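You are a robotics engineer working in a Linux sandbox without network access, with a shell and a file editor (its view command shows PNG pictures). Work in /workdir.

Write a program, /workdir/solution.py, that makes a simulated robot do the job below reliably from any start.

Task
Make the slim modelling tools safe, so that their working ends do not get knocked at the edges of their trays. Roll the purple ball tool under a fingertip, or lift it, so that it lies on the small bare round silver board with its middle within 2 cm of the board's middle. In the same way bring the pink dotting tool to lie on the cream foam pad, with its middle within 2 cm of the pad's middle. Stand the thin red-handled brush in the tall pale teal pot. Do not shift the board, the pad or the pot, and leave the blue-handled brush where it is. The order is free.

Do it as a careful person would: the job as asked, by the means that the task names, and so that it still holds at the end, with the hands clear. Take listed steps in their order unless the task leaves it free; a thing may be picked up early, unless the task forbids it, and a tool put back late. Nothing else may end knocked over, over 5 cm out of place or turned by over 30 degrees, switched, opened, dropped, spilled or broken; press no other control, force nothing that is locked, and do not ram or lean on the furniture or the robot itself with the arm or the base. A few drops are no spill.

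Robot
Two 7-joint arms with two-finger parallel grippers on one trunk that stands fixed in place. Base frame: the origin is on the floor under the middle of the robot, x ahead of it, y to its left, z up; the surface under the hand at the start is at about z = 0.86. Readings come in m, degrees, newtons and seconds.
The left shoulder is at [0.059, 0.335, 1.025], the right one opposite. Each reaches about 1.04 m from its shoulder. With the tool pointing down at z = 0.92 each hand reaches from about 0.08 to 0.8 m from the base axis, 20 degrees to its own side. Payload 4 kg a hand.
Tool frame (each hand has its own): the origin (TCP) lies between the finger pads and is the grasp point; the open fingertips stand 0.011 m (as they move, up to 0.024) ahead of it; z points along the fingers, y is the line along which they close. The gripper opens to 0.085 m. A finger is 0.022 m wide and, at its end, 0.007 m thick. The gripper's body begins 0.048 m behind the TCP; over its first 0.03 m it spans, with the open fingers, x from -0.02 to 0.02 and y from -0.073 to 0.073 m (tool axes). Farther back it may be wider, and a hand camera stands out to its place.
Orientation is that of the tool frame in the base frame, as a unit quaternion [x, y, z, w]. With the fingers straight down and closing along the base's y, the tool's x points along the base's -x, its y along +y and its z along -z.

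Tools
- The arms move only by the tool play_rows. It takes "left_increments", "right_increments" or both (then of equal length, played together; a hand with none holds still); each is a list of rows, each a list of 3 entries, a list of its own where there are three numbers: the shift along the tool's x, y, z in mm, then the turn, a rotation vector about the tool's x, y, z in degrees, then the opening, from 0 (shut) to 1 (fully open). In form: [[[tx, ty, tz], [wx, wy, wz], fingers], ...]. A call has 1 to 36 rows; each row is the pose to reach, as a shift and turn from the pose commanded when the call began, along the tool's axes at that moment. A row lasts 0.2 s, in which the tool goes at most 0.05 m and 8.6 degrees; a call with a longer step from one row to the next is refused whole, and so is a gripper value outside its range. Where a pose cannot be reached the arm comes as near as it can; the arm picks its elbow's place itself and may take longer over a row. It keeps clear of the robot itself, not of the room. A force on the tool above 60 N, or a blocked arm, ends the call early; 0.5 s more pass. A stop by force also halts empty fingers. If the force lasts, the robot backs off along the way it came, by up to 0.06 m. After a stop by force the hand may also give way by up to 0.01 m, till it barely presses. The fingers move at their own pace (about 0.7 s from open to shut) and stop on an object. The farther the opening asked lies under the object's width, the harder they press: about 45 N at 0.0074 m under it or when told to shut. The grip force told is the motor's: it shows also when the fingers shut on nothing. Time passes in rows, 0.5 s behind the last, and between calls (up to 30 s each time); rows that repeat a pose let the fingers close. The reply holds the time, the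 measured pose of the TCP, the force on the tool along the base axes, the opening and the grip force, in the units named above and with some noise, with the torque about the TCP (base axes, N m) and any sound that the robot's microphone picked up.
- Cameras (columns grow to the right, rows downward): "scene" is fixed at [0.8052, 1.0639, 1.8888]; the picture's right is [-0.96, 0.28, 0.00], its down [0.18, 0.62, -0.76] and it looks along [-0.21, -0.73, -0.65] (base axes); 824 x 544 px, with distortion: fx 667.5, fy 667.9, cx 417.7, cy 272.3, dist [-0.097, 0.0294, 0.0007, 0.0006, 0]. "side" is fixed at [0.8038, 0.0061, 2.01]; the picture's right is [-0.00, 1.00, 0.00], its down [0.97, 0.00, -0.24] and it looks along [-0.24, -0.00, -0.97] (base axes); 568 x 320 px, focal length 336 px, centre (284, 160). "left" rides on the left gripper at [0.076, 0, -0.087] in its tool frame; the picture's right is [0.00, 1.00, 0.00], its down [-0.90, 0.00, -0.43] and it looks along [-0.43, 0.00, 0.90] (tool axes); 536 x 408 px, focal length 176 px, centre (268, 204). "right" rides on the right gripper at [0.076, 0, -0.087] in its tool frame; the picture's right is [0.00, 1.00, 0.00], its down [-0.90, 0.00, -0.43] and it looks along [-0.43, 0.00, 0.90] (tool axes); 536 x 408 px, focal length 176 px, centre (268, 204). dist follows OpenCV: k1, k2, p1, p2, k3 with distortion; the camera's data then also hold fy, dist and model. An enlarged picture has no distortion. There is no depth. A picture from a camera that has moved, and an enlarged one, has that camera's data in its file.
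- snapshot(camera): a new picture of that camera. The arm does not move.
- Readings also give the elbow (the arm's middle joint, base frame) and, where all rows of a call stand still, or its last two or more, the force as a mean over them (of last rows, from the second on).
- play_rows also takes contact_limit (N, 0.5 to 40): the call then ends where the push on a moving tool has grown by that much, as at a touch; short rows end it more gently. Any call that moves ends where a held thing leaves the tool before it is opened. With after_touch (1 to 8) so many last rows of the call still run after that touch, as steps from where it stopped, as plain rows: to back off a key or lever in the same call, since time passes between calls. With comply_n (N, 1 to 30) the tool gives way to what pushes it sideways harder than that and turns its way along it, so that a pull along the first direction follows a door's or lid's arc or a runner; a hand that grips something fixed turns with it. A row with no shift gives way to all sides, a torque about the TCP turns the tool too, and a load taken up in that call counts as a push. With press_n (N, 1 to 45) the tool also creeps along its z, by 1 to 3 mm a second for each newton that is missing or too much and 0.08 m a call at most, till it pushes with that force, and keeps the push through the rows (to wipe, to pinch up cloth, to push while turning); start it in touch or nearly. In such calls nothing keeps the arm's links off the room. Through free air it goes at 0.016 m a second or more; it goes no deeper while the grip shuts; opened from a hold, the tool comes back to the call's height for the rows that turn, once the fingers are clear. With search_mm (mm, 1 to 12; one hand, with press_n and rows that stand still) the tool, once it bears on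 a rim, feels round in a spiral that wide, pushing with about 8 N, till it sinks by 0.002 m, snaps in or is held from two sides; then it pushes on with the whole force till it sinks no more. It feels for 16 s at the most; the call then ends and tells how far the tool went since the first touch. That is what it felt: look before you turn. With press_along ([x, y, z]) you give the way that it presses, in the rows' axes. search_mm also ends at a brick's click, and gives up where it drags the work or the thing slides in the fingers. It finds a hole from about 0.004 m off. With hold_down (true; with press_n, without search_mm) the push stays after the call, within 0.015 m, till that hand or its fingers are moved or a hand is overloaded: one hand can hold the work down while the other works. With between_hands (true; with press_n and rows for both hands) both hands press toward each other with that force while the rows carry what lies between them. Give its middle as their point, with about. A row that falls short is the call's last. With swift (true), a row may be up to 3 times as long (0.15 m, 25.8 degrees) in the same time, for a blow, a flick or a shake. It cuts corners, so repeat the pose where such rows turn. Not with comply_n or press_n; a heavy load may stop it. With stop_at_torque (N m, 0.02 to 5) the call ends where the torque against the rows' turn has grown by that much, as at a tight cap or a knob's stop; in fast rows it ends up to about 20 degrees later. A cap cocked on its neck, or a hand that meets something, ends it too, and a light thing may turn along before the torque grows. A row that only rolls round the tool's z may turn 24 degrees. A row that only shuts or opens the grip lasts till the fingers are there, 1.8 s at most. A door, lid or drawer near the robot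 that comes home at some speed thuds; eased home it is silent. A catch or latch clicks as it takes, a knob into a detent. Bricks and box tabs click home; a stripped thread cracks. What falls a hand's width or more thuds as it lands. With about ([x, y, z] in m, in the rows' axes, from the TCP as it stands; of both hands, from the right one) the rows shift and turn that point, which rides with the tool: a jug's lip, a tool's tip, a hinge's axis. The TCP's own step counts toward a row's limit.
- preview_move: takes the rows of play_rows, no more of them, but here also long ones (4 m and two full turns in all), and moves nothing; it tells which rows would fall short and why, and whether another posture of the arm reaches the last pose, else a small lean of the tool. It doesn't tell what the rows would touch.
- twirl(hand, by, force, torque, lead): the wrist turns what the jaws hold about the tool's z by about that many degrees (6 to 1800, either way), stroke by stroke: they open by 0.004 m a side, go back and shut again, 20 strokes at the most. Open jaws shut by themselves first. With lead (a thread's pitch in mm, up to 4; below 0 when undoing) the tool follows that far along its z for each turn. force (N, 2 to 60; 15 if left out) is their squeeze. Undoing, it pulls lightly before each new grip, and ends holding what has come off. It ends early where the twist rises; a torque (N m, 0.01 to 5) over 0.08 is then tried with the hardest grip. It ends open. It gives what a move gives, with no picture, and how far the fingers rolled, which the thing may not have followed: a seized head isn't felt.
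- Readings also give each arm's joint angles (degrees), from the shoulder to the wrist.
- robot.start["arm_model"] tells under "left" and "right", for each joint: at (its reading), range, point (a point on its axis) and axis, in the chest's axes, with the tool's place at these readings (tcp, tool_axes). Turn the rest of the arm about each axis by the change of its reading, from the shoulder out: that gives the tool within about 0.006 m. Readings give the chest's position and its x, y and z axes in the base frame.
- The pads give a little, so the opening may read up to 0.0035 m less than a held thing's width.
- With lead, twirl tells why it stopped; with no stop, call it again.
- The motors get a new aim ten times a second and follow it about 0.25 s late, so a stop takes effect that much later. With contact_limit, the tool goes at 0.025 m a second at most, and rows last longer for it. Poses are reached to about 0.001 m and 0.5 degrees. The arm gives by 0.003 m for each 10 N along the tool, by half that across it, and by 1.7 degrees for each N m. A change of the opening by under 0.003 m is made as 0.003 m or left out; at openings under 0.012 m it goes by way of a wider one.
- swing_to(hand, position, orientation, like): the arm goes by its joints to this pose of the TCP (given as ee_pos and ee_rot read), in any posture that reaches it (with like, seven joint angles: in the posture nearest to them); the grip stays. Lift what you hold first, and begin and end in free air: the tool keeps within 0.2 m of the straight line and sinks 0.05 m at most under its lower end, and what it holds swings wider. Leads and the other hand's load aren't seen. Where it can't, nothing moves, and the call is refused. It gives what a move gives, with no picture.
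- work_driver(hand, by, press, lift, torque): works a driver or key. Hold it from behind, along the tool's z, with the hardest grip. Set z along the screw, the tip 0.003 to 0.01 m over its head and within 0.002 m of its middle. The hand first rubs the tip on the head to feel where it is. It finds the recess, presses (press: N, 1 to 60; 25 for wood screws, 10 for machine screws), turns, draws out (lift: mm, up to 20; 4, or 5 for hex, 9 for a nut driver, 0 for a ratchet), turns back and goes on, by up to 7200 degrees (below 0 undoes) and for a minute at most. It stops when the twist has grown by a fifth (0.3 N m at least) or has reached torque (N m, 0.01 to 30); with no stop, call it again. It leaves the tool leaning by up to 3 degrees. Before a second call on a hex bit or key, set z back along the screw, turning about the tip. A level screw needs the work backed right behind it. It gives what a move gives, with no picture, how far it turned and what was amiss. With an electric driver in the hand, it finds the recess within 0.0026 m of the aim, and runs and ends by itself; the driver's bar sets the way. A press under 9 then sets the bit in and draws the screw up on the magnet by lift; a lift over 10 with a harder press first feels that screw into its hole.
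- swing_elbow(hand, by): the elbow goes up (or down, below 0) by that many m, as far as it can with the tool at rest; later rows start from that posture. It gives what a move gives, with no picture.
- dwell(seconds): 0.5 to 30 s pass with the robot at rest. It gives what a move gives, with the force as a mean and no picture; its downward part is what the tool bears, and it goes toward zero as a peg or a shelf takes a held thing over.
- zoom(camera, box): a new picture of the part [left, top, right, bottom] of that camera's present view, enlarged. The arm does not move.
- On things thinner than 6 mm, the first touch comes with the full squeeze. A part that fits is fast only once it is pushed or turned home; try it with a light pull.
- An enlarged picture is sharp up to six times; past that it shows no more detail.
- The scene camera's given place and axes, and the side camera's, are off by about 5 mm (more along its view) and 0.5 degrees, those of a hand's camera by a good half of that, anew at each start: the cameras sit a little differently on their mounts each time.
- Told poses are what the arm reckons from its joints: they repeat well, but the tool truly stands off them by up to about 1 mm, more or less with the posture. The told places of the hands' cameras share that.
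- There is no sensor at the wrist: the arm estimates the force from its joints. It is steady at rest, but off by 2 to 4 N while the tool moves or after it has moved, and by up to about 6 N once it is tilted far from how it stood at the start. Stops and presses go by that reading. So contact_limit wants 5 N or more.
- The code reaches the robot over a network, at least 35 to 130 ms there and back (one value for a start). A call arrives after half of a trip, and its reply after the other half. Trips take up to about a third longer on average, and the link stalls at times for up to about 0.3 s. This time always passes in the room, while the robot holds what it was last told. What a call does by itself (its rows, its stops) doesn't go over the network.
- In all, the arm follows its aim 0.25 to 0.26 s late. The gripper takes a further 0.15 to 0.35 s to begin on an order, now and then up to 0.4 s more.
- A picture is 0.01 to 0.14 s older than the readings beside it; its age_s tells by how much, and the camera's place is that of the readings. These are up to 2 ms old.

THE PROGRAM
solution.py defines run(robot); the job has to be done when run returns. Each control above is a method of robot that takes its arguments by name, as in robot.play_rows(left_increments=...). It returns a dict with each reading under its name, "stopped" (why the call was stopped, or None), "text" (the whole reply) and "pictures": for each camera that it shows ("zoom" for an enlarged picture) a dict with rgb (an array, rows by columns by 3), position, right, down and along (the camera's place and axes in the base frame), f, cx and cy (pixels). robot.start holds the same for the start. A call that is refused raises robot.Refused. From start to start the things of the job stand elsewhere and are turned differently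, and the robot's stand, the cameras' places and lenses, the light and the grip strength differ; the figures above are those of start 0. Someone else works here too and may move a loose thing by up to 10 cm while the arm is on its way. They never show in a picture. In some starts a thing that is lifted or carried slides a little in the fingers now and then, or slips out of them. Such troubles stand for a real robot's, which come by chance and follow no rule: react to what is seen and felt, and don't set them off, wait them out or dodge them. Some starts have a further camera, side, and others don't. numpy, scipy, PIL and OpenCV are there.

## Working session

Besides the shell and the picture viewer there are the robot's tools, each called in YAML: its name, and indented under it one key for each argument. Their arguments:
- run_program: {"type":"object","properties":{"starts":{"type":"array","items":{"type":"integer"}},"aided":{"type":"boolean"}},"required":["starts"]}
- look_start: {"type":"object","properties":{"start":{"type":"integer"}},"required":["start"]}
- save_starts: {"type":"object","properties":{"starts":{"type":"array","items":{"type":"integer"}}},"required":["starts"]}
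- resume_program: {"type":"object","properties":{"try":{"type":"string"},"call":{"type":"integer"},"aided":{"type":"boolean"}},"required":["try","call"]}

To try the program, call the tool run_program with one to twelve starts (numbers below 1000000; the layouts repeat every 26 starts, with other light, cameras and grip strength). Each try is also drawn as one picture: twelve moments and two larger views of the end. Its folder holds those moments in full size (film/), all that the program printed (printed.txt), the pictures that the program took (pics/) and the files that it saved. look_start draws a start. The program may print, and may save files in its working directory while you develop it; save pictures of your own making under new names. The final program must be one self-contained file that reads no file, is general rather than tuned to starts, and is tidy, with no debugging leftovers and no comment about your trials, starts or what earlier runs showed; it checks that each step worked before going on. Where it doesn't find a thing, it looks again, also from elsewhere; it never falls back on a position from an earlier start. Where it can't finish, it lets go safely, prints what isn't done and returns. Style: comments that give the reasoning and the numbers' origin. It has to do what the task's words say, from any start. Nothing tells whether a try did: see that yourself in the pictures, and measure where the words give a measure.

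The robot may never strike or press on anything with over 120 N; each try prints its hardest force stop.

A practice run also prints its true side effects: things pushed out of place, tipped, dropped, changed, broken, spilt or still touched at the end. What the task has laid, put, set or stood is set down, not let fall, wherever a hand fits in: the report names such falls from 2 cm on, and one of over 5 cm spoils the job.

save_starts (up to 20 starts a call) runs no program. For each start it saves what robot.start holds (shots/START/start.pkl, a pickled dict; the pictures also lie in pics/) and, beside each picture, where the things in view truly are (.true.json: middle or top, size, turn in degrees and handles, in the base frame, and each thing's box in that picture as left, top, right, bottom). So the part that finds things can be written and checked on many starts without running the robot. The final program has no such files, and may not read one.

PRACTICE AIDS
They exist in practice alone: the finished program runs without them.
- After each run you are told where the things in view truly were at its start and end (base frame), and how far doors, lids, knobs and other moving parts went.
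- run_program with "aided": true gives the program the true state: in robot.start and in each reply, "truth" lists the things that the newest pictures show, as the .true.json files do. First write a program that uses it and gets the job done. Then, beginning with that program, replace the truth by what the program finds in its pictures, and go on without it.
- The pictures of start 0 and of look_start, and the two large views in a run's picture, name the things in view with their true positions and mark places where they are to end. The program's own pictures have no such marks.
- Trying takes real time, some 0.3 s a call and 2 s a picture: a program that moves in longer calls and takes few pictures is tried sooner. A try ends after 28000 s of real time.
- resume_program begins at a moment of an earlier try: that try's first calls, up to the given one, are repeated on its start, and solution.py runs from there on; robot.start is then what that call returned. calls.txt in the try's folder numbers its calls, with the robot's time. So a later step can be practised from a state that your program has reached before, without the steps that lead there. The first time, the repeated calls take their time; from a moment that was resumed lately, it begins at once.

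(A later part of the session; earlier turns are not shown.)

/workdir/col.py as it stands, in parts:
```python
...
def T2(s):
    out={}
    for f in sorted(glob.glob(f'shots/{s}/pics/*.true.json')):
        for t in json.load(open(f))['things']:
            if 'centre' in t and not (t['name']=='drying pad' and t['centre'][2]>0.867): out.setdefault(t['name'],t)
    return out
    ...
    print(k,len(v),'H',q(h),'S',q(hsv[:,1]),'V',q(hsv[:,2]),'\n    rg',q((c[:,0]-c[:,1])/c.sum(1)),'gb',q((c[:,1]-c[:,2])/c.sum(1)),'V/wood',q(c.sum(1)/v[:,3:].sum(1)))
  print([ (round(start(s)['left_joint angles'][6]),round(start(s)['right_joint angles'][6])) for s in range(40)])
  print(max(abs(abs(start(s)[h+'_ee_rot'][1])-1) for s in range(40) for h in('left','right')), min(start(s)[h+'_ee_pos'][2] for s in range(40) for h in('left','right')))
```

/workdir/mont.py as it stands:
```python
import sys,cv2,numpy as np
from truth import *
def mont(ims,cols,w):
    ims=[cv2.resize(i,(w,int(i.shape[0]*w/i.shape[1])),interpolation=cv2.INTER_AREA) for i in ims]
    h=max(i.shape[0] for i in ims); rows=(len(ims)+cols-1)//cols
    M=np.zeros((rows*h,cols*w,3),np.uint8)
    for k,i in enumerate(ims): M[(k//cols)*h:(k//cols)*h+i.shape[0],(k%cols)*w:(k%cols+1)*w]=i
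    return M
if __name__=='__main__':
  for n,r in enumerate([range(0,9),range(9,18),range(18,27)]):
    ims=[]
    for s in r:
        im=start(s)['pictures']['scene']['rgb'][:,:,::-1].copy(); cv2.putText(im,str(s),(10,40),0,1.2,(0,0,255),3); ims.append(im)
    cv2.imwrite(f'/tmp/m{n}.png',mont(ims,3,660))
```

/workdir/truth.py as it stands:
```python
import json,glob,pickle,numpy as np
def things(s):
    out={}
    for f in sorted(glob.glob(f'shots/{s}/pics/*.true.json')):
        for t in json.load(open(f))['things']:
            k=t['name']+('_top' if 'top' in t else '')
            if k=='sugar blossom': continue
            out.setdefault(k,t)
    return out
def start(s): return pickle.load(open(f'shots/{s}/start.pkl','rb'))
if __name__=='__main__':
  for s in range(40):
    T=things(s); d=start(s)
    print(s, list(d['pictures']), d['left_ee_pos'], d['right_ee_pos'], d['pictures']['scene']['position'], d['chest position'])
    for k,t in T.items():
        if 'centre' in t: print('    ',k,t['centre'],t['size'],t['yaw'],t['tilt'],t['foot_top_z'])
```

```bash
mkdir -p /workdir/src; cd /workdir; cat > src/a_head.py <<'E'
"""Centre the two modelling tools on their trays and stand the red brush in its pot.

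The hand cameras do the measuring.  A picture is redrawn as a map of the level plane in which
the wanted thing lies, so that its known size and shape pick it out from things of like colour.
Every thing is looked at again just before the hand closes on it or lets go over it, and every
step is checked by a further look and repeated if it has not worked.

Lengths are in metres and angles in degrees, in the robot's base frame.
"""
from dataclasses import dataclass

import cv2
import numpy as np
from scipy.optimize import least_squares
from scipy.spatial.transform import Rotation

UP = np.array([0.0, 0.0, 1.0])

# ---------------------------------------------------------------------------------------------
# The things (sizes measured in enlarged pictures)
# ---------------------------------------------------------------------------------------------

BENCH_Z = 0.860
TRAY_Z = BENCH_Z + 0.012            # top of the board and of the pad alike
BOARD_RADIUS = 0.076
PAD_SIZE = (0.170, 0.120)
POT_RIM_Z = BENCH_Z + 0.095
POT_FLOOR_Z = BENCH_Z + 0.008
POT_MOUTH, POT_RADIUS = 0.033, 0.037
PLATE_RADIUS = 0.138                # the cake turntable's plate, which overhangs the bench
PLATE_Z = (BENCH_Z + 0.056, BENCH_Z + 0.073)
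BRUSH_LENGTH = 0.225                # handle 0.165, ferrule 0.031, bristles 0.029


@dataclass(frozen=True)
class Slim:
    """The coloured part of a slim tool: its hue, and its width at stations along its length."""
    name: str
    hue: tuple
    stations: tuple
    widths: tuple

    @property
    def length(self):
        return self.stations[-1]

    @property
    def radius(self):
        return max(self.widths) / 2


BALL_TOOL = Slim("ball tool", (240, 298), (0, 0.022, 0.038, 0.091, 0.107, 0.129),
                 (0.005, 0.0065, 0.0105, 0.0105, 0.0065, 0.005))
DOTTING_TOOL = Slim("dotting tool", (302, 350), (0, 0.025, 0.041, 0.094, 0.110, 0.135),
                    (0.0045, 0.006, 0.010, 0.010, 0.006, 0.0045))
BRUSH = Slim("red brush", (352, 382), (0, 0.070, 0.137, 0.165), (0.003, 0.0065, 0.009, 0.0072))


def unit(azimuth):
    """The level unit vector at this angle from the base's x axis."""
    return np.array([np.cos(np.radians(azimuth)), np.sin(np.radians(azimuth)), 0.0])


def azimuth_of(vector):
    return float(np.degrees(np.arctan2(vector[1], vector[0])))


def wrap(angle, period=360):
    return (angle + period / 2) % period - period / 2


def level_distance(a, b):
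    return float(np.hypot(a[0] - b[0], a[1] - b[1]))


def at_height(point, z):
    return np.array([point[0], point[1], z])


@dataclass
class Found:
    """A thing seen: its middle, the azimuth of its length and how well it matched (0 to 1)."""
    middle: np.ndarray
    azimuth: float
    score: float

E
cat > src/b_see.py <<'E'

# ---------------------------------------------------------------------------------------------
# Seeing
# ---------------------------------------------------------------------------------------------

def project(picture, points):
    """Pixel coordinates of points; those behind the camera or far out of view land outside."""
    offset = np.asarray(points, float) - picture["position"]
    depth = np.maximum(offset @ picture["along"], 1e-3)
    x = np.clip(offset @ picture["right"] / depth, -2, 2)
    y = np.clip(offset @ picture["down"] / depth, -2, 2)
    if "dist" in picture:
        k1, k2, p1, p2, k3 = picture["dist"]
        r2 = x * x + y * y
        radial = 1 + r2 * (k1 + r2 * (k2 + r2 * k3))
        x, y = (x * radial + 2 * p1 * x * y + p2 * (r2 + 2 * x * x),
                y * radial + p1 * (r2 + 2 * y * y) + 2 * p2 * x * y)
    return np.stack([picture["f"] * x + picture["cx"],
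                     picture.get("fy", picture["f"]) * y + picture["cy"]], axis=-1)


def ramp(value, low, high):
    """0 at `low` and 1 at `high`: a threshold with a soft edge."""
    return np.clip((value - low) / (high - low), 0, 1).astype(np.float32)


class Colours:
    """A picture's colours at points in space, as shares of the brightness, which shade leaves alone."""

    def __init__(self, picture, points):
        pixels = (project(picture, points) - 0.5).astype(np.float32)
        rows, columns = picture["rgb"].shape[:2]
        self.rgb = cv2.remap(np.float32(picture["rgb"]), pixels[..., 0], pixels[..., 1],
                             cv2.INTER_LINEAR)
        self.inside = ((pixels >= 0) & (pixels <= [columns - 1, rows - 1])).all(axis=-1)
        red, green, blue = np.moveaxis(self.rgb, -1, 0)
        self.light = (red + green + blue) / 3
        total = 3 * self.light + 20       # the 20 keeps the grain of dark parts from counting
        self.red = (red - green) / total            # wood 0.09, pot -0.12, cutting mat -0.27
        self.yellow = (green - blue) / total        # wood 0.10, pad 0.04, board 0
        self.magenta = self.red - self.yellow       # the three tools 0.15 or more, their grounds 0
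        # Black is the gripper, and hides what lies behind it.
        self.seen = self.inside & (self.rgb.max(axis=-1) > 70)


class Map(Colours):
    """A picture redrawn as a square map of the level plane through `middle`."""

    def __init__(self, picture, middle, half, step):
        self.middle, self.step, self.n = np.asarray(middle, float), step, int(half / step)
        x, y = np.meshgrid(*[np.arange(-self.n, self.n + 1) * step] * 2)
        self.points = self.middle + np.stack([x, y, np.zeros_like(x)], axis=-1)
        super().__init__(picture, self.points)

    def wood(self):
        """How much each point looks like the bench, judged by the bench's tint in this picture."""
        orange = self.seen & (self.red > -0.01) & (self.yellow > 0.065) & (self.magenta < 0.06)
        typical = np.median(self.yellow[orange]) if orange.any() else 0.1
        return (ramp(self.yellow, 0.55 * typical, 0.80 * typical) * ramp(self.red, -0.05, -0.02)
                * ramp(self.magenta, 0.09, 0.06))

    def pale(self):
        """How much each point looks white, silver or cream (or like a tool lying on that)."""
        return (1 - self.wood()) * ramp(self.red, -0.08, -0.04) * ramp(self.light, 60, 90)

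    def offsets(self, half):
        """x and y of the cells of a template that reaches this far."""
        n = int(half / self.step) + 1
        return np.meshgrid(*[np.arange(-n, n + 1) * self.step] * 2)

    def mean(self, image, template, visible, least):
        """The image's mean under a template set on each point, over its visible part; it is
        scaled down where less than the share `least` of the template is visible."""
        kernel = np.float32(template / template.sum())
        share, total = (cv2.filter2D(np.float32(layer), -1, kernel, borderType=cv2.BORDER_CONSTANT)
                        for layer in (visible, image * visible))
        return total / np.maximum(share, least)

    def best(self, score, radius, azimuth=0.0):
        """The place with the highest score within this radius of the map's middle."""
        score = np.where(np.linalg.norm(self.points - self.middle, axis=-1) <= radius, score, -1)
        cell = np.unravel_index(np.argmax(score), score.shape)
        return Found(self.points[cell], azimuth, float(score[cell]))


def cell_size(radius):
    """Close looks are mapped finely, searches of the whole bench coarsely."""
    return 0.001 if radius < 0.05 else 0.002


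def find_board(picture, near, radius):
    """A pale disc of the board's size with bare bench round it."""
    top = Map(picture, at_height(near, TRAY_Z), radius + 0.09, cell_size(radius))
    r = np.hypot(*top.offsets(0.09)) - BOARD_RADIUS
    pale = top.pale()
    score = (np.minimum(top.mean(pale, r < 0, top.seen, 0.7),
                        top.mean(pale, (r < 0) & (r > -0.008), top.seen, 0.7))
             + top.mean(top.wood(), (r > 0) & (r < 0.008), top.seen, 0.7) - 1)
    found = top.best(score, radius)
    return found if found.score > 0.6 else None


def find_pad(picture, near, radius):
    """A pale oblong of the pad's size with bare bench round it."""
    top = Map(picture, at_height(near, TRAY_Z), radius + 0.12, 0.002)
    x, y = top.offsets(0.116)
    pale, wood = top.pale(), top.wood()

    def turned(azimuth):
        c, s, _ = unit(azimuth)
        r = np.maximum(abs(c * x + s * y) - PAD_SIZE[0] / 2, abs(c * y - s * x) - PAD_SIZE[1] / 2)
        score = (top.mean(pale, (r < 0) & (r > -0.008), top.seen, 0.7)
                 + top.mean(wood, (r > 0) & (r < 0.008), top.seen, 0.7) - 1)
        return top.best(score, radius, azimuth)

    rough = max((turned(a) for a in range(0, 180, 10)), key=lambda f: f.score)
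    found = max((turned(rough.azimuth + a) for a in range(-6, 7, 2)), key=lambda f: f.score)
    return found if found.score > 0.6 else None


def find_pot(picture, near, radius):
    """A teal disc at the height of the pot's rim whose edge is brighter than its inside."""
    top = Map(picture, at_height(near, POT_RIM_Z), radius + 0.05, cell_size(radius))
    r = np.hypot(*top.offsets(0.04))
    rim, within = (r > POT_MOUTH - 0.001) & (r < POT_RADIUS), (r > 0.025) & (r < POT_MOUTH - 0.002)
    teal = ramp(top.red, -0.01, -0.04)
    visible = top.seen | (top.inside & (teal > 0.5))        # the inside is dark, but not grey
    brightness = np.log(top.light + 10)
    contrast = top.mean(brightness, rim, visible, 0.1) - top.mean(brightness, within, visible, 0.1)
    score = ramp(top.mean(teal, r < POT_RADIUS, visible, 0.6), 0.6, 0.9) * contrast
    found = top.best(score, radius)
    return found if found.score > 0.25 else None


def find_turntable(picture, near, radius):
    """The round white plate under the cake, by as much of its edge as is in view.  It is mapped
    at the height of its underside, which forms its outline on the side facing the camera."""
    top = Map(picture, at_height(near, PLATE_Z[0] + 0.004), radius + 0.15, 0.002)
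    r = np.hypot(*top.offsets(0.15)) - PLATE_RADIUS
    pale = top.pale()
    score = (np.minimum(top.mean(pale, r < 0, top.seen, 0.3),
                        top.mean(pale, (r < 0) & (r > -0.008), top.seen, 0.35))
             + top.mean(top.wood(), (r > 0) & (r < 0.008), top.seen, 0.35) - 1)
    found = top.best(score, radius)
    return found if found.score > 0.3 else None


def streaks(top, length, radius):
    """The map's best narrow reddish streaks of this length, one for each place, best first."""
    image = np.float32(np.clip(top.magenta, 0, 0.2) * top.seen)
    size, aside = image.shape[0], int(0.010 / top.step)
    candidates = []
    for azimuth in range(0, 180, 3):
        turn = cv2.getRotationMatrix2D((top.n, top.n), azimuth, 1)
        strip = cv2.blur(cv2.warpAffine(image, turn, (size, size)), (int(0.014 / top.step), 1))
        ridge = strip - np.maximum(np.roll(strip, aside, axis=0), np.roll(strip, -aside, axis=0))
        score = cv2.blur(ramp(ridge, 0.01, 0.08), (int(length / top.step), 1))
        for _ in range(2):
            found = top.best(score, radius, azimuth)
            score[np.linalg.norm(top.points - found.middle, axis=-1) < 0.08] = 0
            along, across, _ = found.middle - top.middle
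            found.middle = top.middle + along * unit(azimuth) + across * unit(azimuth + 90)
            candidates.append(found)
    distinct = []
    for found in sorted(candidates, key=lambda f: -f.score):
        if found.score > 0.25 and all(level_distance(found.middle, f.middle) > 0.06 for f in distinct):
            distinct.append(found)
    return distinct[:4]


def fit_slim(picture, slim, rough):
    """Fit the tool's outline to a streak.  Returns the place and the hue of its thick part."""
    s, t = np.meshgrid(np.arange(-1, 1, 0.01) * (slim.length / 2 + 0.03), np.arange(-0.012, 0.012, 0.0006))
    ahead, aside = unit(rough.azimuth), unit(rough.azimuth + 90)
    strip = Colours(picture, rough.middle + s[..., None] * ahead + t[..., None] * aside)
    s, t, value = s[strip.seen], t[strip.seen], np.clip(strip.magenta[strip.seen], -0.03, 0.22)
    blur = 0.0004 + 0.4 * np.linalg.norm(rough.middle - picture["position"]) / picture["f"]

    def outline(shift, offset, slope):
        station = s - shift + slim.length / 2
        across, half = t - offset - slope * s, np.interp(station, slim.stations, slim.widths) / 2
        return ((np.tanh((across + half) / blur) - np.tanh((across - half) / blur))
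                * (np.tanh(station / 0.002) - np.tanh((station - slim.length) / 0.002)) / 4)

    fit = least_squares(lambda p: p[3] * outline(*p[:3]) + p[4] - value, [0, 0, 0, 0.15, 0],
                        x_scale=[0.005, 0.001, 0.02, 0.05, 0.02], max_nfev=30)
    shift, offset, slope = fit.x[:3]
    shape = outline(shift, offset, slope)
    if shape.max() < 0.2:
        return None, None
    core = np.median(strip.rgb[strip.seen][shape > 0.85 * shape.max()], axis=0)
    hue = cv2.cvtColor(np.float32([[core]]), cv2.COLOR_RGB2HSV)[0, 0, 0]
    return Found(rough.middle + shift * ahead + (offset + slope * shift) * aside,
                 rough.azimuth + np.degrees(np.arctan(slope)), np.corrcoef(shape, value)[0, 1]), hue


def find_slim(picture, slim, near, radius):
    """The middle of a lying tool's coloured part.  `near` gives the height of its axis.  The
    brush's handle tapers, so its azimuth points from the handle's end to the bristles."""
    top = Map(picture, near, radius + slim.length / 2 + 0.01, cell_size(radius))
    matches = []
    for streak in streaks(top, slim.length, radius):
        for flip in (0, 180):
            found, hue = fit_slim(picture, slim, Found(streak.middle, streak.azimuth + flip, 0))
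            if found and found.score > 0.7 and (hue - slim.hue[0]) % 360 < slim.hue[1] - slim.hue[0]:
                matches.append(found)
    return max(matches, key=lambda f: f.score, default=None)

E
cat > build.sh <<'E'
#!/bin/bash
cd /workdir; cat src/[a-y]_*.py > core.py; cp core.py solution.py
[ "$1" = dbg ] && cat src/z_debug.py >> solution.py
python3 -c "import ast;ast.parse(open('solution.py').read())"
E
chmod +x build.sh; ./build.sh; cat > test_start.py <<'E'
import sys,time
from col import T2
from truth import start
import core as c, numpy as np
for s in range(int(sys.argv[1]),int(sys.argv[2])):
    T=T2(s); d=start(s); out=f'{s:3d}'
    t0=time.time()
    for cam in sys.argv[3].split(','):
        p=d['pictures'][cam]; out+=f' |{cam[:2]}'
        br=np.array(T['dusting brush']['centre'])-0.03*c.unit(T['dusting brush']['yaw'])
        pad=np.array(T['drying pad']['centre'])
        for nm,f,tr in [('ball',lambda:c.find_slim(p,c.BALL_TOOL,[.5,.2,.877],.4),T['ball tool']['centre']),
                        ('dot',lambda:c.find_slim(p,c.DOTTING_TOOL,[.5,0,.877],.4),T['dotting tool']['centre']),
                        ('br',lambda:c.find_slim(p,c.BRUSH,[.6,-.3,.865],.4),br),
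                        ('bd',lambda:c.find_board(p,T['ball tool']['centre'],.2),T['small cake board']['centre']),
                        ('pad',lambda:c.find_pad(p,T['dotting tool']['centre'],.2),pad),
                        ('pot',lambda:c.find_pot(p,[.5,-.3,0],.45),T['brush pot']['centre']),
                        ('tt',lambda:c.find_turntable(p,br,.35),pad+[.255,-.465,0])]:
            r=f()
            if r is None: out+=f' {nm} -      '
            else:
                e=c.level_distance(r.middle,tr)*1000
                flag='!' if e>30 else ('F' if nm=='br' and abs(c.wrap(r.azimuth-T['dusting brush']['yaw']))>20 else ' ')
                out+=f' {nm}{e:3.0f}{flag}{r.score:.2f}'
    print(out,f'{time.time()-t0:.1f}s',flush=True)
E
python3 test_start.py 0 26 scene,side
```

```text
  0 |sc ball  9 0.96 dot 16 0.94 br 21 0.89 bd -       pad -       pot 27 0.42 tt -       |si ball  4 0.94 dot  6 0.95 br  5 0.95 bd -       pad  5 0.92 pot  9 0.74 tt  7 0.46 31.8s
  1 |sc ball 31!0.97 dot 26 0.94 br 91!0.75 bd -       pad 19 0.75 pot 15 0.67 tt 26 0.51 |si ball  6 0.94 dot  4 0.93 br  3 0.94 bd -       pad  5 0.83 pot  3 0.91 tt  5 0.81 29.8s
  2 |sc ball 17 0.97 dot 22 0.95 br 28 0.95 bd 20 0.77 pad -       pot 29 0.50 tt 24 0.52 |si ball  4 0.96 dot345!0.87 br  6 0.95 bd  4 0.63 pad  3 0.75 pot  6 0.53 tt  7 0.87 31.3s
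  3 |sc ball  6 0.97 dot  3 0.95 br  4 0.88 bd -       pad -       pot  3 0.36 tt -       |si ball  8 0.91 dot  5 0.95 br  6 0.97 bd -       pad  5 0.84 pot  5 0.50 tt  6 0.85 33.1s
  4 |sc ball  7 0.96 dot 10 0.95 br 15 0.93 bd  9 0.69 pad  9 0.83 pot 11 0.45 tt 13 0.36 |si ball555!0.90 dot  5 0.95 br  7 0.92 bd -       pad  5 0.82 pot  5 0.84 tt  8 0.57 28.1s
  5 |sc ball  8 0.98 dot  8 0.96 br  9 0.96 bd  8 0.78 pad  8 0.66 pot  8 0.53 tt  9 0.37 |si ball  9 0.93 dot  8 0.94 br  7 0.96 bd -       pad  8 0.88 pot  8 0.72 tt 10 0.74 27.2s
  6 |sc ball 10 0.91 dot  7 0.95 br 10 0.96 bd -       pad  5 0.65 pot  5 0.63 tt 13 0.92 |si ball  6 0.97 dot  3 0.95 br  2 0.96 bd  4 0.66 pad  3 0.80 pot  3 0.78 tt  3 0.55 29.7s
  7 |sc ball  6 0.98 dot  6 0.93 br  8 0.95 bd -       pad  3 0.67 pot  1 0.41 tt -       |si ball 10 0.91 dot  8 0.91 br  5 0.96 bd -       pad  5 0.83 pot  5 0.88 tt  4 0.61 28.4s
  8 |sc ball 18 0.98 dot 19 0.96 br 21 0.91 bd 17 0.82 pad -       pot 24 0.47 tt 19 0.35 |si ball  2 0.92 dot -       br  1 0.95 bd -       pad  1 0.79 pot  2 0.54 tt  2 0.79 31.5s
  9 |sc ball  3 0.84 dot  4 0.97 br  2 0.96 bd -       pad  2 0.85 pot  3 0.63 tt  8 0.57 |si ball  1 0.92 dot  3 0.91 br  4 0.94 bd -       pad  2 0.86 pot  6 0.63 tt  3 0.49 34.1s
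 10 |sc ball  8 0.97 dot 11 0.93 br 14 0.84 bd -       pad -       pot 14 0.31 tt -       |si ball  6 0.96 dot  6 0.93 br  5 0.97 bd  6 0.61 pad  7 0.90 pot  4 0.67 tt  1 0.52 28.0s
 11 |sc ball 19 0.87 dot 18 0.92 br 17 0.95 bd -       pad 13 0.85 pot 14 0.67 tt 18 0.72 |si ball  4 0.96 dot  2 0.92 br  0 0.96 bd  3 0.72 pad  2 0.85 pot  1 0.66 tt  2 0.60 26.8s
 12 |sc ball 26 0.96 dot 20 0.93 br 14 0.96 bd -       pad 18 0.86 pot 14 0.70 tt 14 0.76 |si ball  6 0.96 dot  4 0.93 br  3 0.95 bd  5 0.72 pad  5 0.83 pot  2 0.64 tt  5 0.53 34.8s
 13 |sc ball  3 0.97 dot  3 0.92 br  3 0.91 bd  3 0.75 pad -       pot  4 0.43 tt  3 0.32 |si ball  4 0.94 dot  5 0.88 br  7 0.94 bd -       pad  6 0.78 pot  8 0.78 tt  7 0.45 32.5s
 14 |sc ball 11 0.97 dot 11 0.95 br 12 0.90 bd  7 0.69 pad  9 0.86 pot 11 0.46 tt -       |si ball  5 0.92 dot  2 0.93 br 13 0.92 bd -       pad  4 0.90 pot  5 0.74 tt -       29.0s
 15 |sc ball  5 0.91 dot  3 0.95 br  8F0.79 bd -       pad  1 0.84 pot  4 0.72 tt 10 0.82 |si ball  6 0.93 dot  3 0.94 br  6 0.96 bd -       pad  6 0.89 pot  6 0.61 tt  9 0.77 32.8s
 16 |sc ball  5 0.89 dot  3 0.95 br  3 0.97 bd -       pad  3 0.90 pot  5 0.73 tt  3 0.86 |si ball  3 0.95 dot  4 0.92 br  5 0.92 bd -       pad  3 0.76 pot  5 0.69 tt  3 0.42 37.5s
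 17 |sc ball  2 0.97 dot 10 0.94 br 14 0.95 bd  6 0.83 pad -       pot 18 0.52 tt 15 0.57 |si ball  9 0.95 dot  7 0.95 br  8 0.96 bd 10 0.61 pad  8 0.90 pot  6 0.71 tt  7 0.71 34.2s
Still running in the background as job /tmp/bash_jobs.1000/fa3ccd89419c (pid 1400).
```

```bash
cd /workdir; kill -- -$(cat /tmp/bash_jobs.1000/fa3ccd89419c/pid); python3 - <<'E'
import cProfile,pstats
from col import T2
from truth import start
import core as c, numpy as np, cv2
from mont import mont
ims=[]
for s,cam in [(0,'side'),(1,'side'),(0,'left'),(18,'right')]:
    T=T2(s); p=start(s)['pictures'][cam]
    m=c.Map(p,c.at_height(T['small cake board']['centre'],0.872),0.12,0.001)
    g=lambda x:cv2.cvtColor(np.uint8(x*255),cv2.COLOR_GRAY2BGR)
    for im in [np.uint8(m.rgb[:,:,::-1]).copy(),g(m.wood()),g(m.pale()),g(m.seen*1.)]:
        cv2.circle(im,(120,120),76,(0,0,255),1); ims.append(im)
    print(c.find_board(p,T['small cake board']['centre'],0.04))
cv2.imwrite('/tmp/a.png',mont(ims,8,240))
pr=cProfile.Profile(); pr.enable()
c.find_slim(p,c.BALL_TOOL,[.5,.2,.877],.4);c.find_pad(p,[.5,0,.877],.2);c.find_pot(p,[.5,-.3,0],.45)
pr.disable(); pstats.Stats(pr).sort_stats('tottime').print_stats(8)
E
```

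```text
None
None
Found(middle=array([0.502, 0.36 , 0.872]), azimuth=0.0, score=0.6431810855865479)
None
         67097 function calls (66923 primitive calls) in 8.041 seconds

   Ordered by: internal time
   List reduced from 270 to 8 due to restriction <8>

   ncalls  tottime  percall  cumtime  percall filename:lineno(function)
      106    2.871    0.027    2.871    0.027 {filter2D}
     1327    1.699    0.001    1.699    0.001 {method 'reduce' of 'numpy.ufunc' objects}
      146    0.769    0.005    2.125    0.015 /workdir/core.py:165(best)
        1    0.736    0.736    4.204    4.204 /workdir/core.py:234(streaks)
      764    0.194    0.000    0.235    0.000 /workdir/core.py:265(outline)
       60    0.112    0.002    0.112    0.002 {warpAffine}
      120    0.106    0.001    0.106    0.001 {blur}
```

View /tmp/a.png

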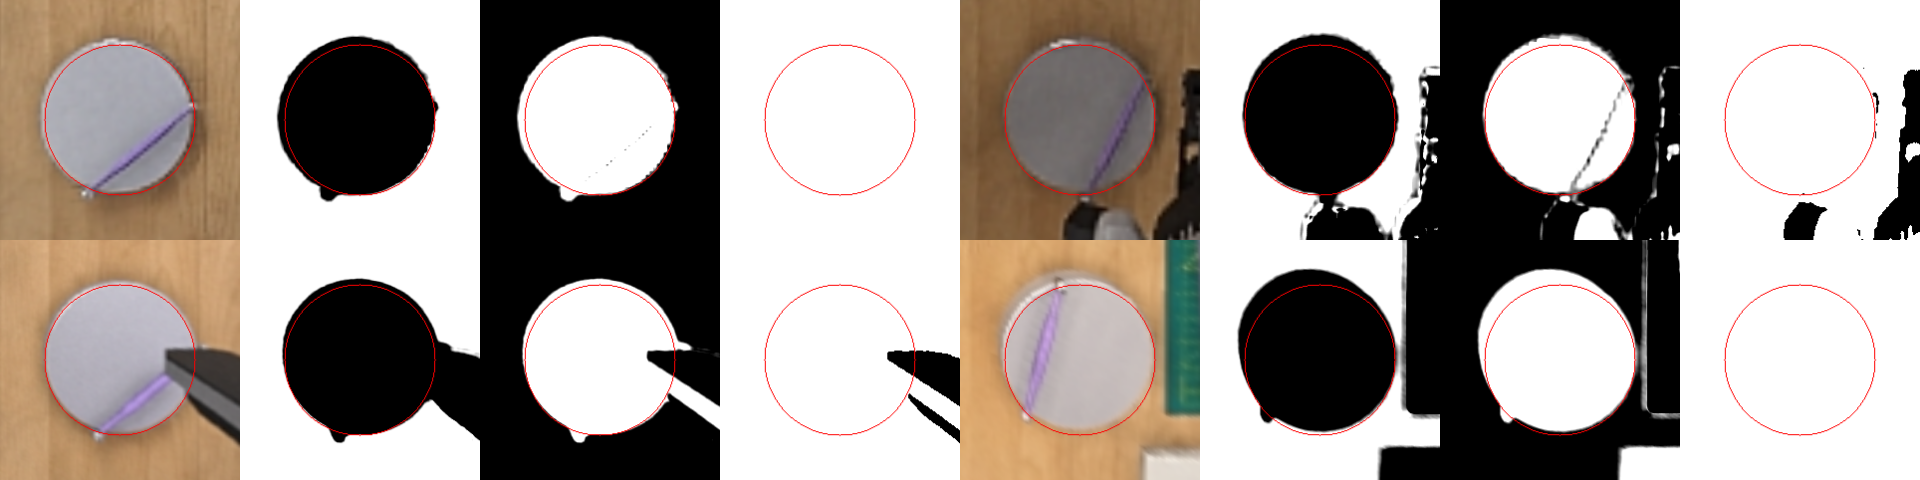

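```bash
cd /workdir; python3 - <<'E'
import re
s=open('src/b_see.py').read()
a=s.index('class Map(Colours)'); b=s.index('def fit_slim')
s=s[:a]+'''class Map(Colours):
    """A picture redrawn as a square map of the level plane through `middle`."""

    def __init__(self, picture, middle, half, step):
        self.middle, self.step, self.n = np.asarray(middle, float), step, int(half / step)
        x, y = np.meshgrid(*[np.arange(-self.n, self.n + 1) * step] * 2)
        self.points = self.middle + np.stack([x, y, np.zeros_like(x)], axis=-1)
        self.off_middle = np.hypot(x, y)
        super().__init__(picture, self.points)
        # Exposure and colour cast vary, so the bench in this same picture is the yardstick.
        orange = self.seen & (self.red > -0.01) & (self.yellow > 0.065) & (self.magenta < 0.06)
        tint, light = ((np.median(self.yellow[orange]), np.median(self.light[orange]))
                       if orange.any() else (0.1, 150))
        self.wood = (ramp(self.yellow / tint, 0.55, 0.80) * ramp(self.red, -0.05, -0.02)
                     * ramp(self.magenta, 0.09, 0.06))
        # White, silver or cream, and also a tool that lies on such a thing.
        self.pale = (1 - self.wood) * ramp(self.red, -0.08, -0.04) * ramp(self.light / light, 0.4, 0.6)

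    def offsets(self, half):
        """x and y of the cells of a template that reaches this far."""
        n = int(half / self.step) + 1
        return np.meshgrid(*[np.arange(-n, n + 1) * self.step] * 2)

    def mean(self, image, template, least):
        """The image's mean under a template set on each point, over the part that is seen; it
        is scaled down where that is less than the share `least` of the template."""
        kernel = np.float32(template / template.sum())
        share, total = (cv2.filter2D(np.float32(layer), -1, kernel, borderType=cv2.BORDER_CONSTANT)
                        for layer in (self.seen, image * self.seen))
        return total / np.maximum(share, least)

    def pale_on_wood(self, outside, least):
        """How well each point is the middle of a pale shape with bare bench round it.  `outside`
        is the template's distance from the outline, which blur and side walls widen by 2 mm."""
        outside = outside - 0.002
        return (self.mean(self.pale, (outside < 0) & (outside > -EDGE_BAND), least)
                + self.mean(self.wood, (outside > 0) & (outside < EDGE_BAND), least) - 1)

    def best(self, score, radius, azimuth=0.0):
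        """The place with the highest score within this radius of the map's middle."""
        score = np.where(self.off_middle <= radius, score, -1)
        cell = np.unravel_index(np.argmax(score), score.shape)
        return Found(self.points[cell], azimuth, float(score[cell]))


def cell_size(radius):
    """Close looks are mapped finely, searches of the whole bench coarsely."""
    return 0.0015 if radius < 0.16 else 0.003


def find_board(picture, near, radius):
    """A pale disc of the board's size."""
    top = Map(picture, at_height(near, TRAY_Z), radius + 0.1, cell_size(radius))
    found = top.best(top.pale_on_wood(np.hypot(*top.offsets(0.095)) - BOARD_RADIUS, 0.7), radius)
    return found if found.score > 0.6 else None


def find_pad(picture, near, radius):
    """A pale oblong of the pad's size."""
    top = Map(picture, at_height(near, TRAY_Z), radius + 0.12, 1.5 * cell_size(radius))
    x, y = top.offsets(0.126)

    def turned(azimuth):
        c, s, _ = unit(azimuth)
        outside = np.maximum(abs(c * x + s * y) - PAD_SIZE[0] / 2, abs(c * y - s * x) - PAD_SIZE[1] / 2)
        return top.best(top.pale_on_wood(outside, 0.7), radius, azimuth)

    rough = max((turned(a) for a in range(0, 180, 15)), key=lambda f: f.score)
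    found = max((turned(rough.azimuth + a) for a in range(-6, 7, 3)), key=lambda f: f.score)
    return found if found.score > 0.6 else None


def find_turntable(picture, near, radius):
    """The round white plate under the cake, by as much of its edge as is in view.  It is mapped
    near the height of its underside, which forms its outline on the side facing the camera."""
    top = Map(picture, at_height(near, PLATE_Z[0] + 0.007), radius + 0.16, cell_size(radius))
    found = top.best(top.pale_on_wood(np.hypot(*top.offsets(0.16)) - PLATE_RADIUS, 0.35), radius)
    return found if found.score > 0.35 else None


def find_pot(picture, near, radius):
    """A teal disc at the height of the pot's rim whose edge is brighter than its inside."""
    top = Map(picture, at_height(near, POT_RIM_Z), radius + 0.05, cell_size(radius) / 1.5)
    r = np.hypot(*top.offsets(0.04))
    rim, within = (r > POT_MOUTH - 0.001) & (r < POT_RADIUS), (r > 0.025) & (r < POT_MOUTH - 0.002)
    teal = ramp(top.red, -0.01, -0.04)
    top.seen |= top.inside & (teal > 0.5)       # the pot's inside is dark too, but not grey
    brightness = np.log(top.light + 10)
    contrast = top.mean(brightness, rim, 0.1) - top.mean(brightness, within, 0.1)
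    found = top.best(ramp(top.mean(teal, r < POT_RADIUS, 0.6), 0.6, 0.9) * contrast, radius)
    return found if found.score > 0.25 else None


def streaks(top, length, radius):
    """The map's best narrow reddish streaks of this length, one for each place, best first."""
    image = np.float32(np.clip(top.magenta, 0, 0.2) * top.seen)
    size, aside = image.shape[0], round(0.010 / top.step)
    candidates = []
    for azimuth in range(0, 180, 3):
        turn = cv2.getRotationMatrix2D((top.n, top.n), azimuth, 1)
        strip = cv2.blur(cv2.warpAffine(image, turn, (size, size)), (round(0.014 / top.step), 1))
        ridge = strip - np.maximum(np.roll(strip, aside, axis=0), np.roll(strip, -aside, axis=0))
        score = cv2.blur(ramp(ridge, 0.01, 0.08), (round(length / top.step), 1))
        # Where the streak is longer than the window, the stronger part decides.
        score += cv2.blur(ridge, (round(length / top.step), 1))
        for _ in range(2):      # two tools may lie side by side
            found = top.best(score, radius, azimuth)
            along, across, _ = found.middle - top.middle
            row = top.n + round(across / top.step)
            score[max(row - 2 * aside, 0):row + 2 * aside] = 0
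            found.middle = top.middle + along * unit(azimuth) + across * unit(azimuth + 90)
            candidates.append(found)
    distinct = []
    for found in sorted(candidates, key=lambda f: -f.score):
        if found.score > 0.3 and all(level_distance(found.middle, f.middle) > 0.05 for f in distinct):
            distinct.append(found)
    return distinct[:4]


'''+s[b:]
s=s.replace('''def project(picture, points):''','''EDGE_BAND = 0.016       # width of the bands in and outside an outline that are compared


def project(picture, points):''').replace("max(axis=-1) > 70","max(axis=-1) > 62")
open('src/b_see.py','w').write(s)
E
./build.sh; timeout 550 python3 test_start.py 0 26 left,right
```

```text
  0 |le ball  6 0.79 dot  3 0.93 br -       bd  2 0.82 pad  0 0.83 pot -       tt -       |ri ball 10 0.79 dot  7 0.96 br 12 0.95 bd  5 0.63 pad  5 0.88 pot  2 0.55 tt  3 0.49 7.0s
  1 |le ball  2 0.97 dot  3 0.95 br  6 0.89 bd  3 0.92 pad  7 0.83 pot -       tt  4 0.46 |ri ball  3 0.91 dot  3 0.93 br  4 0.90 bd  0 0.80 pad  3 0.96 pot  6 0.35 tt -       6.8s
  2 |le ball -       dot  6 0.92 br -       bd  3 0.68 pad  7 0.75 pot -       tt -       |ri ball  8 0.81 dot  4 0.89 br 11F0.81 bd 11 0.79 pad -       pot -       tt 19 0.36 6.0s
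  3 |le ball  3 0.95 dot  4 0.94 br  4 0.93 bd  4 0.88 pad  7 0.83 pot520!0.25 tt -       |ri ball  5 0.90 dot  1 0.95 br  3 0.96 bd  6 0.73 pad  3 0.95 pot  5 0.46 tt  4 0.45 5.8s
  4 |le ball  1 0.97 dot  6 0.93 br 18 0.89 bd  1 0.88 pad  1 0.69 pot -       tt -       |ri ball  9 0.99 dot  4 0.96 br  4 0.95 bd -       pad  1 0.82 pot  2 0.44 tt  3 0.54 6.1s
  5 |le ball  2 0.93 dot  4 0.90 br -       bd  5 0.79 pad  4 0.74 pot  6 0.34 tt -       |ri ball  4 0.89 dot  1 0.95 br  1 0.91 bd  4 0.74 pad  4 0.69 pot  3 0.59 tt 27 0.37 6.0s
  6 |le ball  7 0.96 dot  5 0.97 br  8 0.95 bd  6 0.94 pad  7 0.72 pot -       tt -       |ri ball  5 0.95 dot  3 0.98 br  6 0.97 bd  8 0.86 pad  6 0.73 pot  1 0.75 tt  7 0.55 5.7s
  7 |le ball  5 0.97 dot  7 0.92 br 12 0.93 bd  3 0.90 pad  8 0.81 pot -       tt 12 0.39 |ri ball -       dot 16 0.90 br  2 0.90 bd -       pad  4 0.89 pot -       tt -       5.6s
  8 |le ball  6 0.96 dot  3 0.95 br  7 0.93 bd  2 0.91 pad  6 0.81 pot295!0.26 tt -       |ri ball 12 0.95 dot  7 0.93 br 11 0.96 bd  5 0.75 pad  5 0.83 pot  3 0.50 tt  5 0.51 5.9s
  9 |le ball  5 0.92 dot  3 0.95 br 13 0.96 bd  5 0.90 pad  1 0.81 pot311!0.28 tt -       |ri ball 10 0.86 dot  4 0.94 br  7 0.95 bd  6 0.73 pad  1 0.82 pot  3 0.59 tt  7 0.47 5.7s
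 10 |le ball  1 0.96 dot  3 0.95 br  7 0.91 bd  1 0.95 pad  5 0.85 pot -       tt 92!0.36 |ri ball  2 0.91 dot  4 0.95 br  4 0.97 bd  3 0.85 pad  2 0.84 pot  2 0.38 tt  5 0.49 6.0s
 11 |le ball  6 0.94 dot  5 0.89 br  5 0.91 bd  4 0.82 pad  6 0.85 pot -       tt -       |ri ball  5 0.83 dot  5 0.93 br  3 0.92 bd  6 0.75 pad  4 0.88 pot  4 0.43 tt  3 0.52 7.0s
 12 |le ball  4 0.95 dot  1 0.96 br  3 0.93 bd  2 0.91 pad  5 0.79 pot -       tt  3 0.41 |ri ball  5 0.95 dot  6 0.96 br  7 0.93 bd -       pad  5 0.87 pot  4 0.59 tt  5 0.55 7.0s
 13 |le ball  3 0.96 dot  4 0.93 br 15 0.90 bd  4 0.93 pad  8 0.85 pot -       tt -       |ri ball  5 0.95 dot  1 0.96 br  2 0.96 bd 11 0.83 pad  5 0.84 pot  1 0.73 tt  1 0.50 6.1s
 14 |le ball -       dot  4 0.90 br  5 0.91 bd  3 0.66 pad  3 0.87 pot -       tt -       |ri ball  4 0.83 dot  3 0.86 br  2 0.95 bd  5 0.69 pad  4 0.73 pot377!0.30 tt  5 0.48 6.0s
 15 |le ball  4 0.97 dot  3 0.95 br  5 0.95 bd  4 0.92 pad  4 0.91 pot -       tt -       |ri ball  3 0.95 dot  2 0.97 br  1 0.96 bd -       pad  6 0.87 pot  1 0.52 tt  1 0.58 6.0s
 16 |le ball  4 0.95 dot  6 0.95 br 11 0.95 bd  1 0.90 pad  4 0.85 pot -       tt -       |ri ball  7 0.86 dot  4 0.97 br  5 0.97 bd 15 0.82 pad  7 0.80 pot  1 0.79 tt  6 0.52 5.7s
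 17 |le ball  6 0.93 dot  1 0.93 br  8 0.93 bd  4 0.91 pad  4 0.75 pot -       tt -       |ri ball  4 0.96 dot  1 0.97 br  2 0.96 bd 10 0.80 pad  5 0.85 pot  0 0.66 tt  1 0.58 5.8s
 18 |le ball  4 0.92 dot  4 0.87 br  8 0.89 bd  2 0.67 pad  0 0.77 pot -       tt -       |ri ball  4 0.92 dot  1 0.93 br  3 0.92 bd 12 0.77 pad  5 0.71 pot372!0.27 tt -       6.2s
 19 |le ball  3 0.97 dot  1 0.96 br  3 0.96 bd  1 0.92 pad  2 0.82 pot -       tt 15 0.44 |ri ball  7 0.94 dot  5 0.95 br  4 0.97 bd  6 0.86 pad  5 0.87 pot  4 0.70 tt  4 0.54 6.2s
 20 |le ball  3 0.96 dot  5 0.95 br  5 0.95 bd  6 0.93 pad  7 0.85 pot  7 0.41 tt -       |ri ball  9 0.88 dot  1 0.96 br  5 0.95 bd 17 0.86 pad  8 0.78 pot  5 0.53 tt 24 0.50 5.9s
 21 |le ball  5 0.92 dot  9 0.96 br 19 0.97 bd  7 0.91 pad  8 0.72 pot 15 0.39 tt -       |ri ball355!0.97 dot -       br  5 0.94 bd -       pad -       pot330!0.49 tt -       6.7s
 22 |le ball  2 0.95 dot  5 0.96 br 11 0.87 bd  1 0.93 pad  4 0.83 pot -       tt -       |ri ball 13 0.87 dot  7 0.97 br  4 0.94 bd 15 0.86 pad 10 0.87 pot  6 0.71 tt  4 0.61 6.6s
 23 |le ball  4 0.92 dot  7 0.80 br 11 0.93 bd  1 0.81 pad  3 0.74 pot  6 0.26 tt -       |ri ball  3 0.95 dot  4 0.94 br  4 0.91 bd  9 0.73 pad  8 0.81 pot -       tt  9 0.45 6.7s
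 24 |le ball  5 0.97 dot  2 0.94 br 13 0.92 bd  4 0.85 pad  5 0.67 pot -       tt 10 0.41 |ri ball  6 0.91 dot  5 0.95 br 10 0.98 bd  4 0.81 pad  6 0.68 pot 10 0.48 tt  8 0.56 6.1s
 25 |le ball  3 0.98 dot  1 0.97 br  3 0.92 bd  1 0.92 pad  1 0.73 pot -       tt  5 0.48 |ri ball -       dot  5 0.98 br  6 0.93 bd -       pad  6 0.87 pot  3 0.57 tt  7 0.50 6.0s
```

save_starts:
  starts: [40,41,42,43,44,45,46,47,48,49,50,51,52,53,54,55,56,57,58,59]

```text
shots/40: start.pkl, pics/000_scene.true.json, pics/000_right.true.json, pics/000_left.true.json, pics/000_side.true.json
shots/41: start.pkl, pics/000_scene.true.json, pics/000_right.true.json, pics/000_left.true.json, pics/000_side.true.json
shots/42: start.pkl, pics/000_scene.true.json, pics/000_right.true.json, pics/000_left.true.json, pics/000_side.true.json
shots/43: start.pkl, pics/000_scene.true.json, pics/000_right.true.json, pics/000_left.true.json, pics/000_side.true.json
shots/44: start.pkl, pics/000_scene.true.json, pics/000_right.true.json, pics/000_left.true.json, pics/000_side.true.json
shots/45: start.pkl, pics/000_scene.true.json, pics/000_right.true.json, pics/000_left.true.json, pics/000_side.true.json
shots/46: start.pkl, pics/000_scene.true.json, pics/000_right.true.json, pics/000_left.true.json, pics/000_side.true.json
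shots/47: start.pkl, pics/000_scene.true.json, pics/000_right.true.json, pics/000_left.true.json, pics/000_side.true.json
shots/48: start.pkl, pics/000_scene.true.json, pics/000_right.true.json, pics/000_left.true.json, pics/000_side.true.json
shots/49: start.pkl, pics/000_scene.true.json, pics/000_right.true.json, pics/000_left.true.json, pics/000_side.true.json
shots/50: start.pkl, pics/000_scene.true.json, pics/000_right.true.json, pics/000_left.true.json, pics/000_side.true.json
shots/51: start.pkl, pics/000_scene.true.json, pics/000_right.true.json, pics/000_left.true.json, pics/000_side.true.json
shots/52: start.pkl, pics/000_scene.true.json, pics/000_right.true.json, pics/000_left.true.json, pics/000_side.true.json
shots/53: start.pkl, pics/000_scene.true.json, pics/000_right.true.json, pics/000_left.true.json, pics/000_side.true.json
shots/54: start.pkl, pics/000_scene.true.json, pics/000_right.true.json, pics/000_left.true.json, pics/000_side.true.json
shots/55: start.pkl, pics/000_scene.true.json, pics/000_right.true.json, pics/000_left.true.json, pics/000_side.true.json
shots/56: start.pkl, pics/000_scene.true.json, pics/000_right.true.json, pics/000_left.true.json, pics/000_side.true.json
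shots/57: start.pkl, pics/000_scene.true.json, pics/000_right.true.json, pics/000_left.true.json, pics/000_side.true.json
shots/58: start.pkl, pics/000_scene.true.json, pics/000_right.true.json, pics/000_left.true.json, pics/000_side.true.json
shots/59: start.pkl, pics/000_scene.true.json, pics/000_right.true.json, pics/000_left.true.json, pics/000_side.true.json
```

save_starts:
  starts: [60,61,62,63,64,65,66,67,68,69,70,71,72,73,74,75,76,77,78,79]

```text
shots/60: start.pkl, pics/000_scene.true.json, pics/000_right.true.json, pics/000_left.true.json, pics/000_side.true.json
shots/61: start.pkl, pics/000_scene.true.json, pics/000_right.true.json, pics/000_left.true.json, pics/000_side.true.json
shots/62: start.pkl, pics/000_scene.true.json, pics/000_right.true.json, pics/000_left.true.json, pics/000_side.true.json
shots/63: start.pkl, pics/000_scene.true.json, pics/000_right.true.json, pics/000_left.true.json, pics/000_side.true.json
shots/64: start.pkl, pics/000_scene.true.json, pics/000_right.true.json, pics/000_left.true.json, pics/000_side.true.json
shots/65: start.pkl, pics/000_scene.true.json, pics/000_right.true.json, pics/000_left.true.json, pics/000_side.true.json
shots/66: start.pkl, pics/000_scene.true.json, pics/000_right.true.json, pics/000_left.true.json, pics/000_side.true.json
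shots/67: start.pkl, pics/000_scene.true.json, pics/000_right.true.json, pics/000_left.true.json, pics/000_side.true.json
shots/68: start.pkl, pics/000_scene.true.json, pics/000_right.true.json, pics/000_left.true.json, pics/000_side.true.json
shots/69: start.pkl, pics/000_scene.true.json, pics/000_right.true.json, pics/000_left.true.json, pics/000_side.true.json
shots/70: start.pkl, pics/000_scene.true.json, pics/000_right.true.json, pics/000_left.true.json, pics/000_side.true.json
shots/71: start.pkl, pics/000_scene.true.json, pics/000_right.true.json, pics/000_left.true.json, pics/000_side.true.json
shots/72: start.pkl, pics/000_scene.true.json, pics/000_right.true.json, pics/000_left.true.json, pics/000_side.true.json
shots/73: start.pkl, pics/000_scene.true.json, pics/000_right.true.json, pics/000_left.true.json, pics/000_side.true.json
shots/74: start.pkl, pics/000_scene.true.json, pics/000_right.true.json, pics/000_left.true.json, pics/000_side.true.json
shots/75: start.pkl, pics/000_scene.true.json, pics/000_right.true.json, pics/000_left.true.json, pics/000_side.true.json
shots/76: start.pkl, pics/000_scene.true.json, pics/000_right.true.json, pics/000_left.true.json, pics/000_side.true.json
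shots/77: start.pkl, pics/000_scene.true.json, pics/000_right.true.json, pics/000_left.true.json, pics/000_side.true.json
shots/78: start.pkl, pics/000_scene.true.json, pics/000_right.true.json, pics/000_left.true.json, pics/000_side.true.json
shots/79: start.pkl, pics/000_scene.true.json, pics/000_right.true.json, pics/000_left.true.json, pics/000_side.true.json
```

```bash
cd /workdir; python3 - <<'E'
from col import *
from mont import mont
import colorsys
rows=[]
for s in range(80):
    T=T2(s); d=start(s)
    for cam in ('left','right'):
        p=d['pictures'][cam]; im=p['rgb'].astype(float)
        pad=np.array(T['drying pad']['centre'])
        X,Y=np.meshgrid(np.arange(-.14,-.07,.004),np.arange(-.6,.6,.004)); P=pad+np.stack([X,Y,0*X],-1).reshape(-1,3)
        uv=project(p,P).astype(int); ok=(uv[:,0]>=0)&(uv[:,0]<536)&(uv[:,1]>=0)&(uv[:,1]<225)
        w=np.median(im[uv[ok,1],uv[ok,0]],0)
        rows.append((s,cam,w))
W=np.array([r[2] for r in rows]); rg=(W[:,0]-W[:,1])/W.sum(1); gb=(W[:,1]-W[:,2])/W.sum(1)
pick=list(np.argsort(gb)[:4])+list(np.argsort(gb)[-2:])+list(np.argsort(rg)[:3])+list(np.argsort(rg)[-3:])+list(np.argsort(W.sum(1))[:2])+list(np.argsort(W.sum(1))[-2:])
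ims=[]
for i in pick:
    s,cam,w=rows[i]; im=start(s)['pictures'][cam]['rgb'][40:340,:,::-1].copy(); cv2.putText(im,f'{s}{cam[0]} {w.astype(int)}',(10,30),0,.8,(0,0,255),2); ims.append(im)
cv2.imwrite('/tmp/a.png',mont(ims,4,490))
print(np.percentile(rg,[0,5,50,95,100]),np.percentile(gb,[0,5,50,95,100]))
print(sum('side' in start(s)['pictures'] for s in range(80)))
for h in('left','right'):
    J=np.array([start(s)[h+'_joint angles'] for s in range(80)]); print(J.min(0),J.max(0)); P=np.array([start(s)[h+'_ee_pos'] for s in range(80)]); print(P.min(0),P.max(0))
E
```

```text
Traceback (most recent call last):
  File "<stdin>", line 9, in <module>
KeyError: 'drying pad'
```

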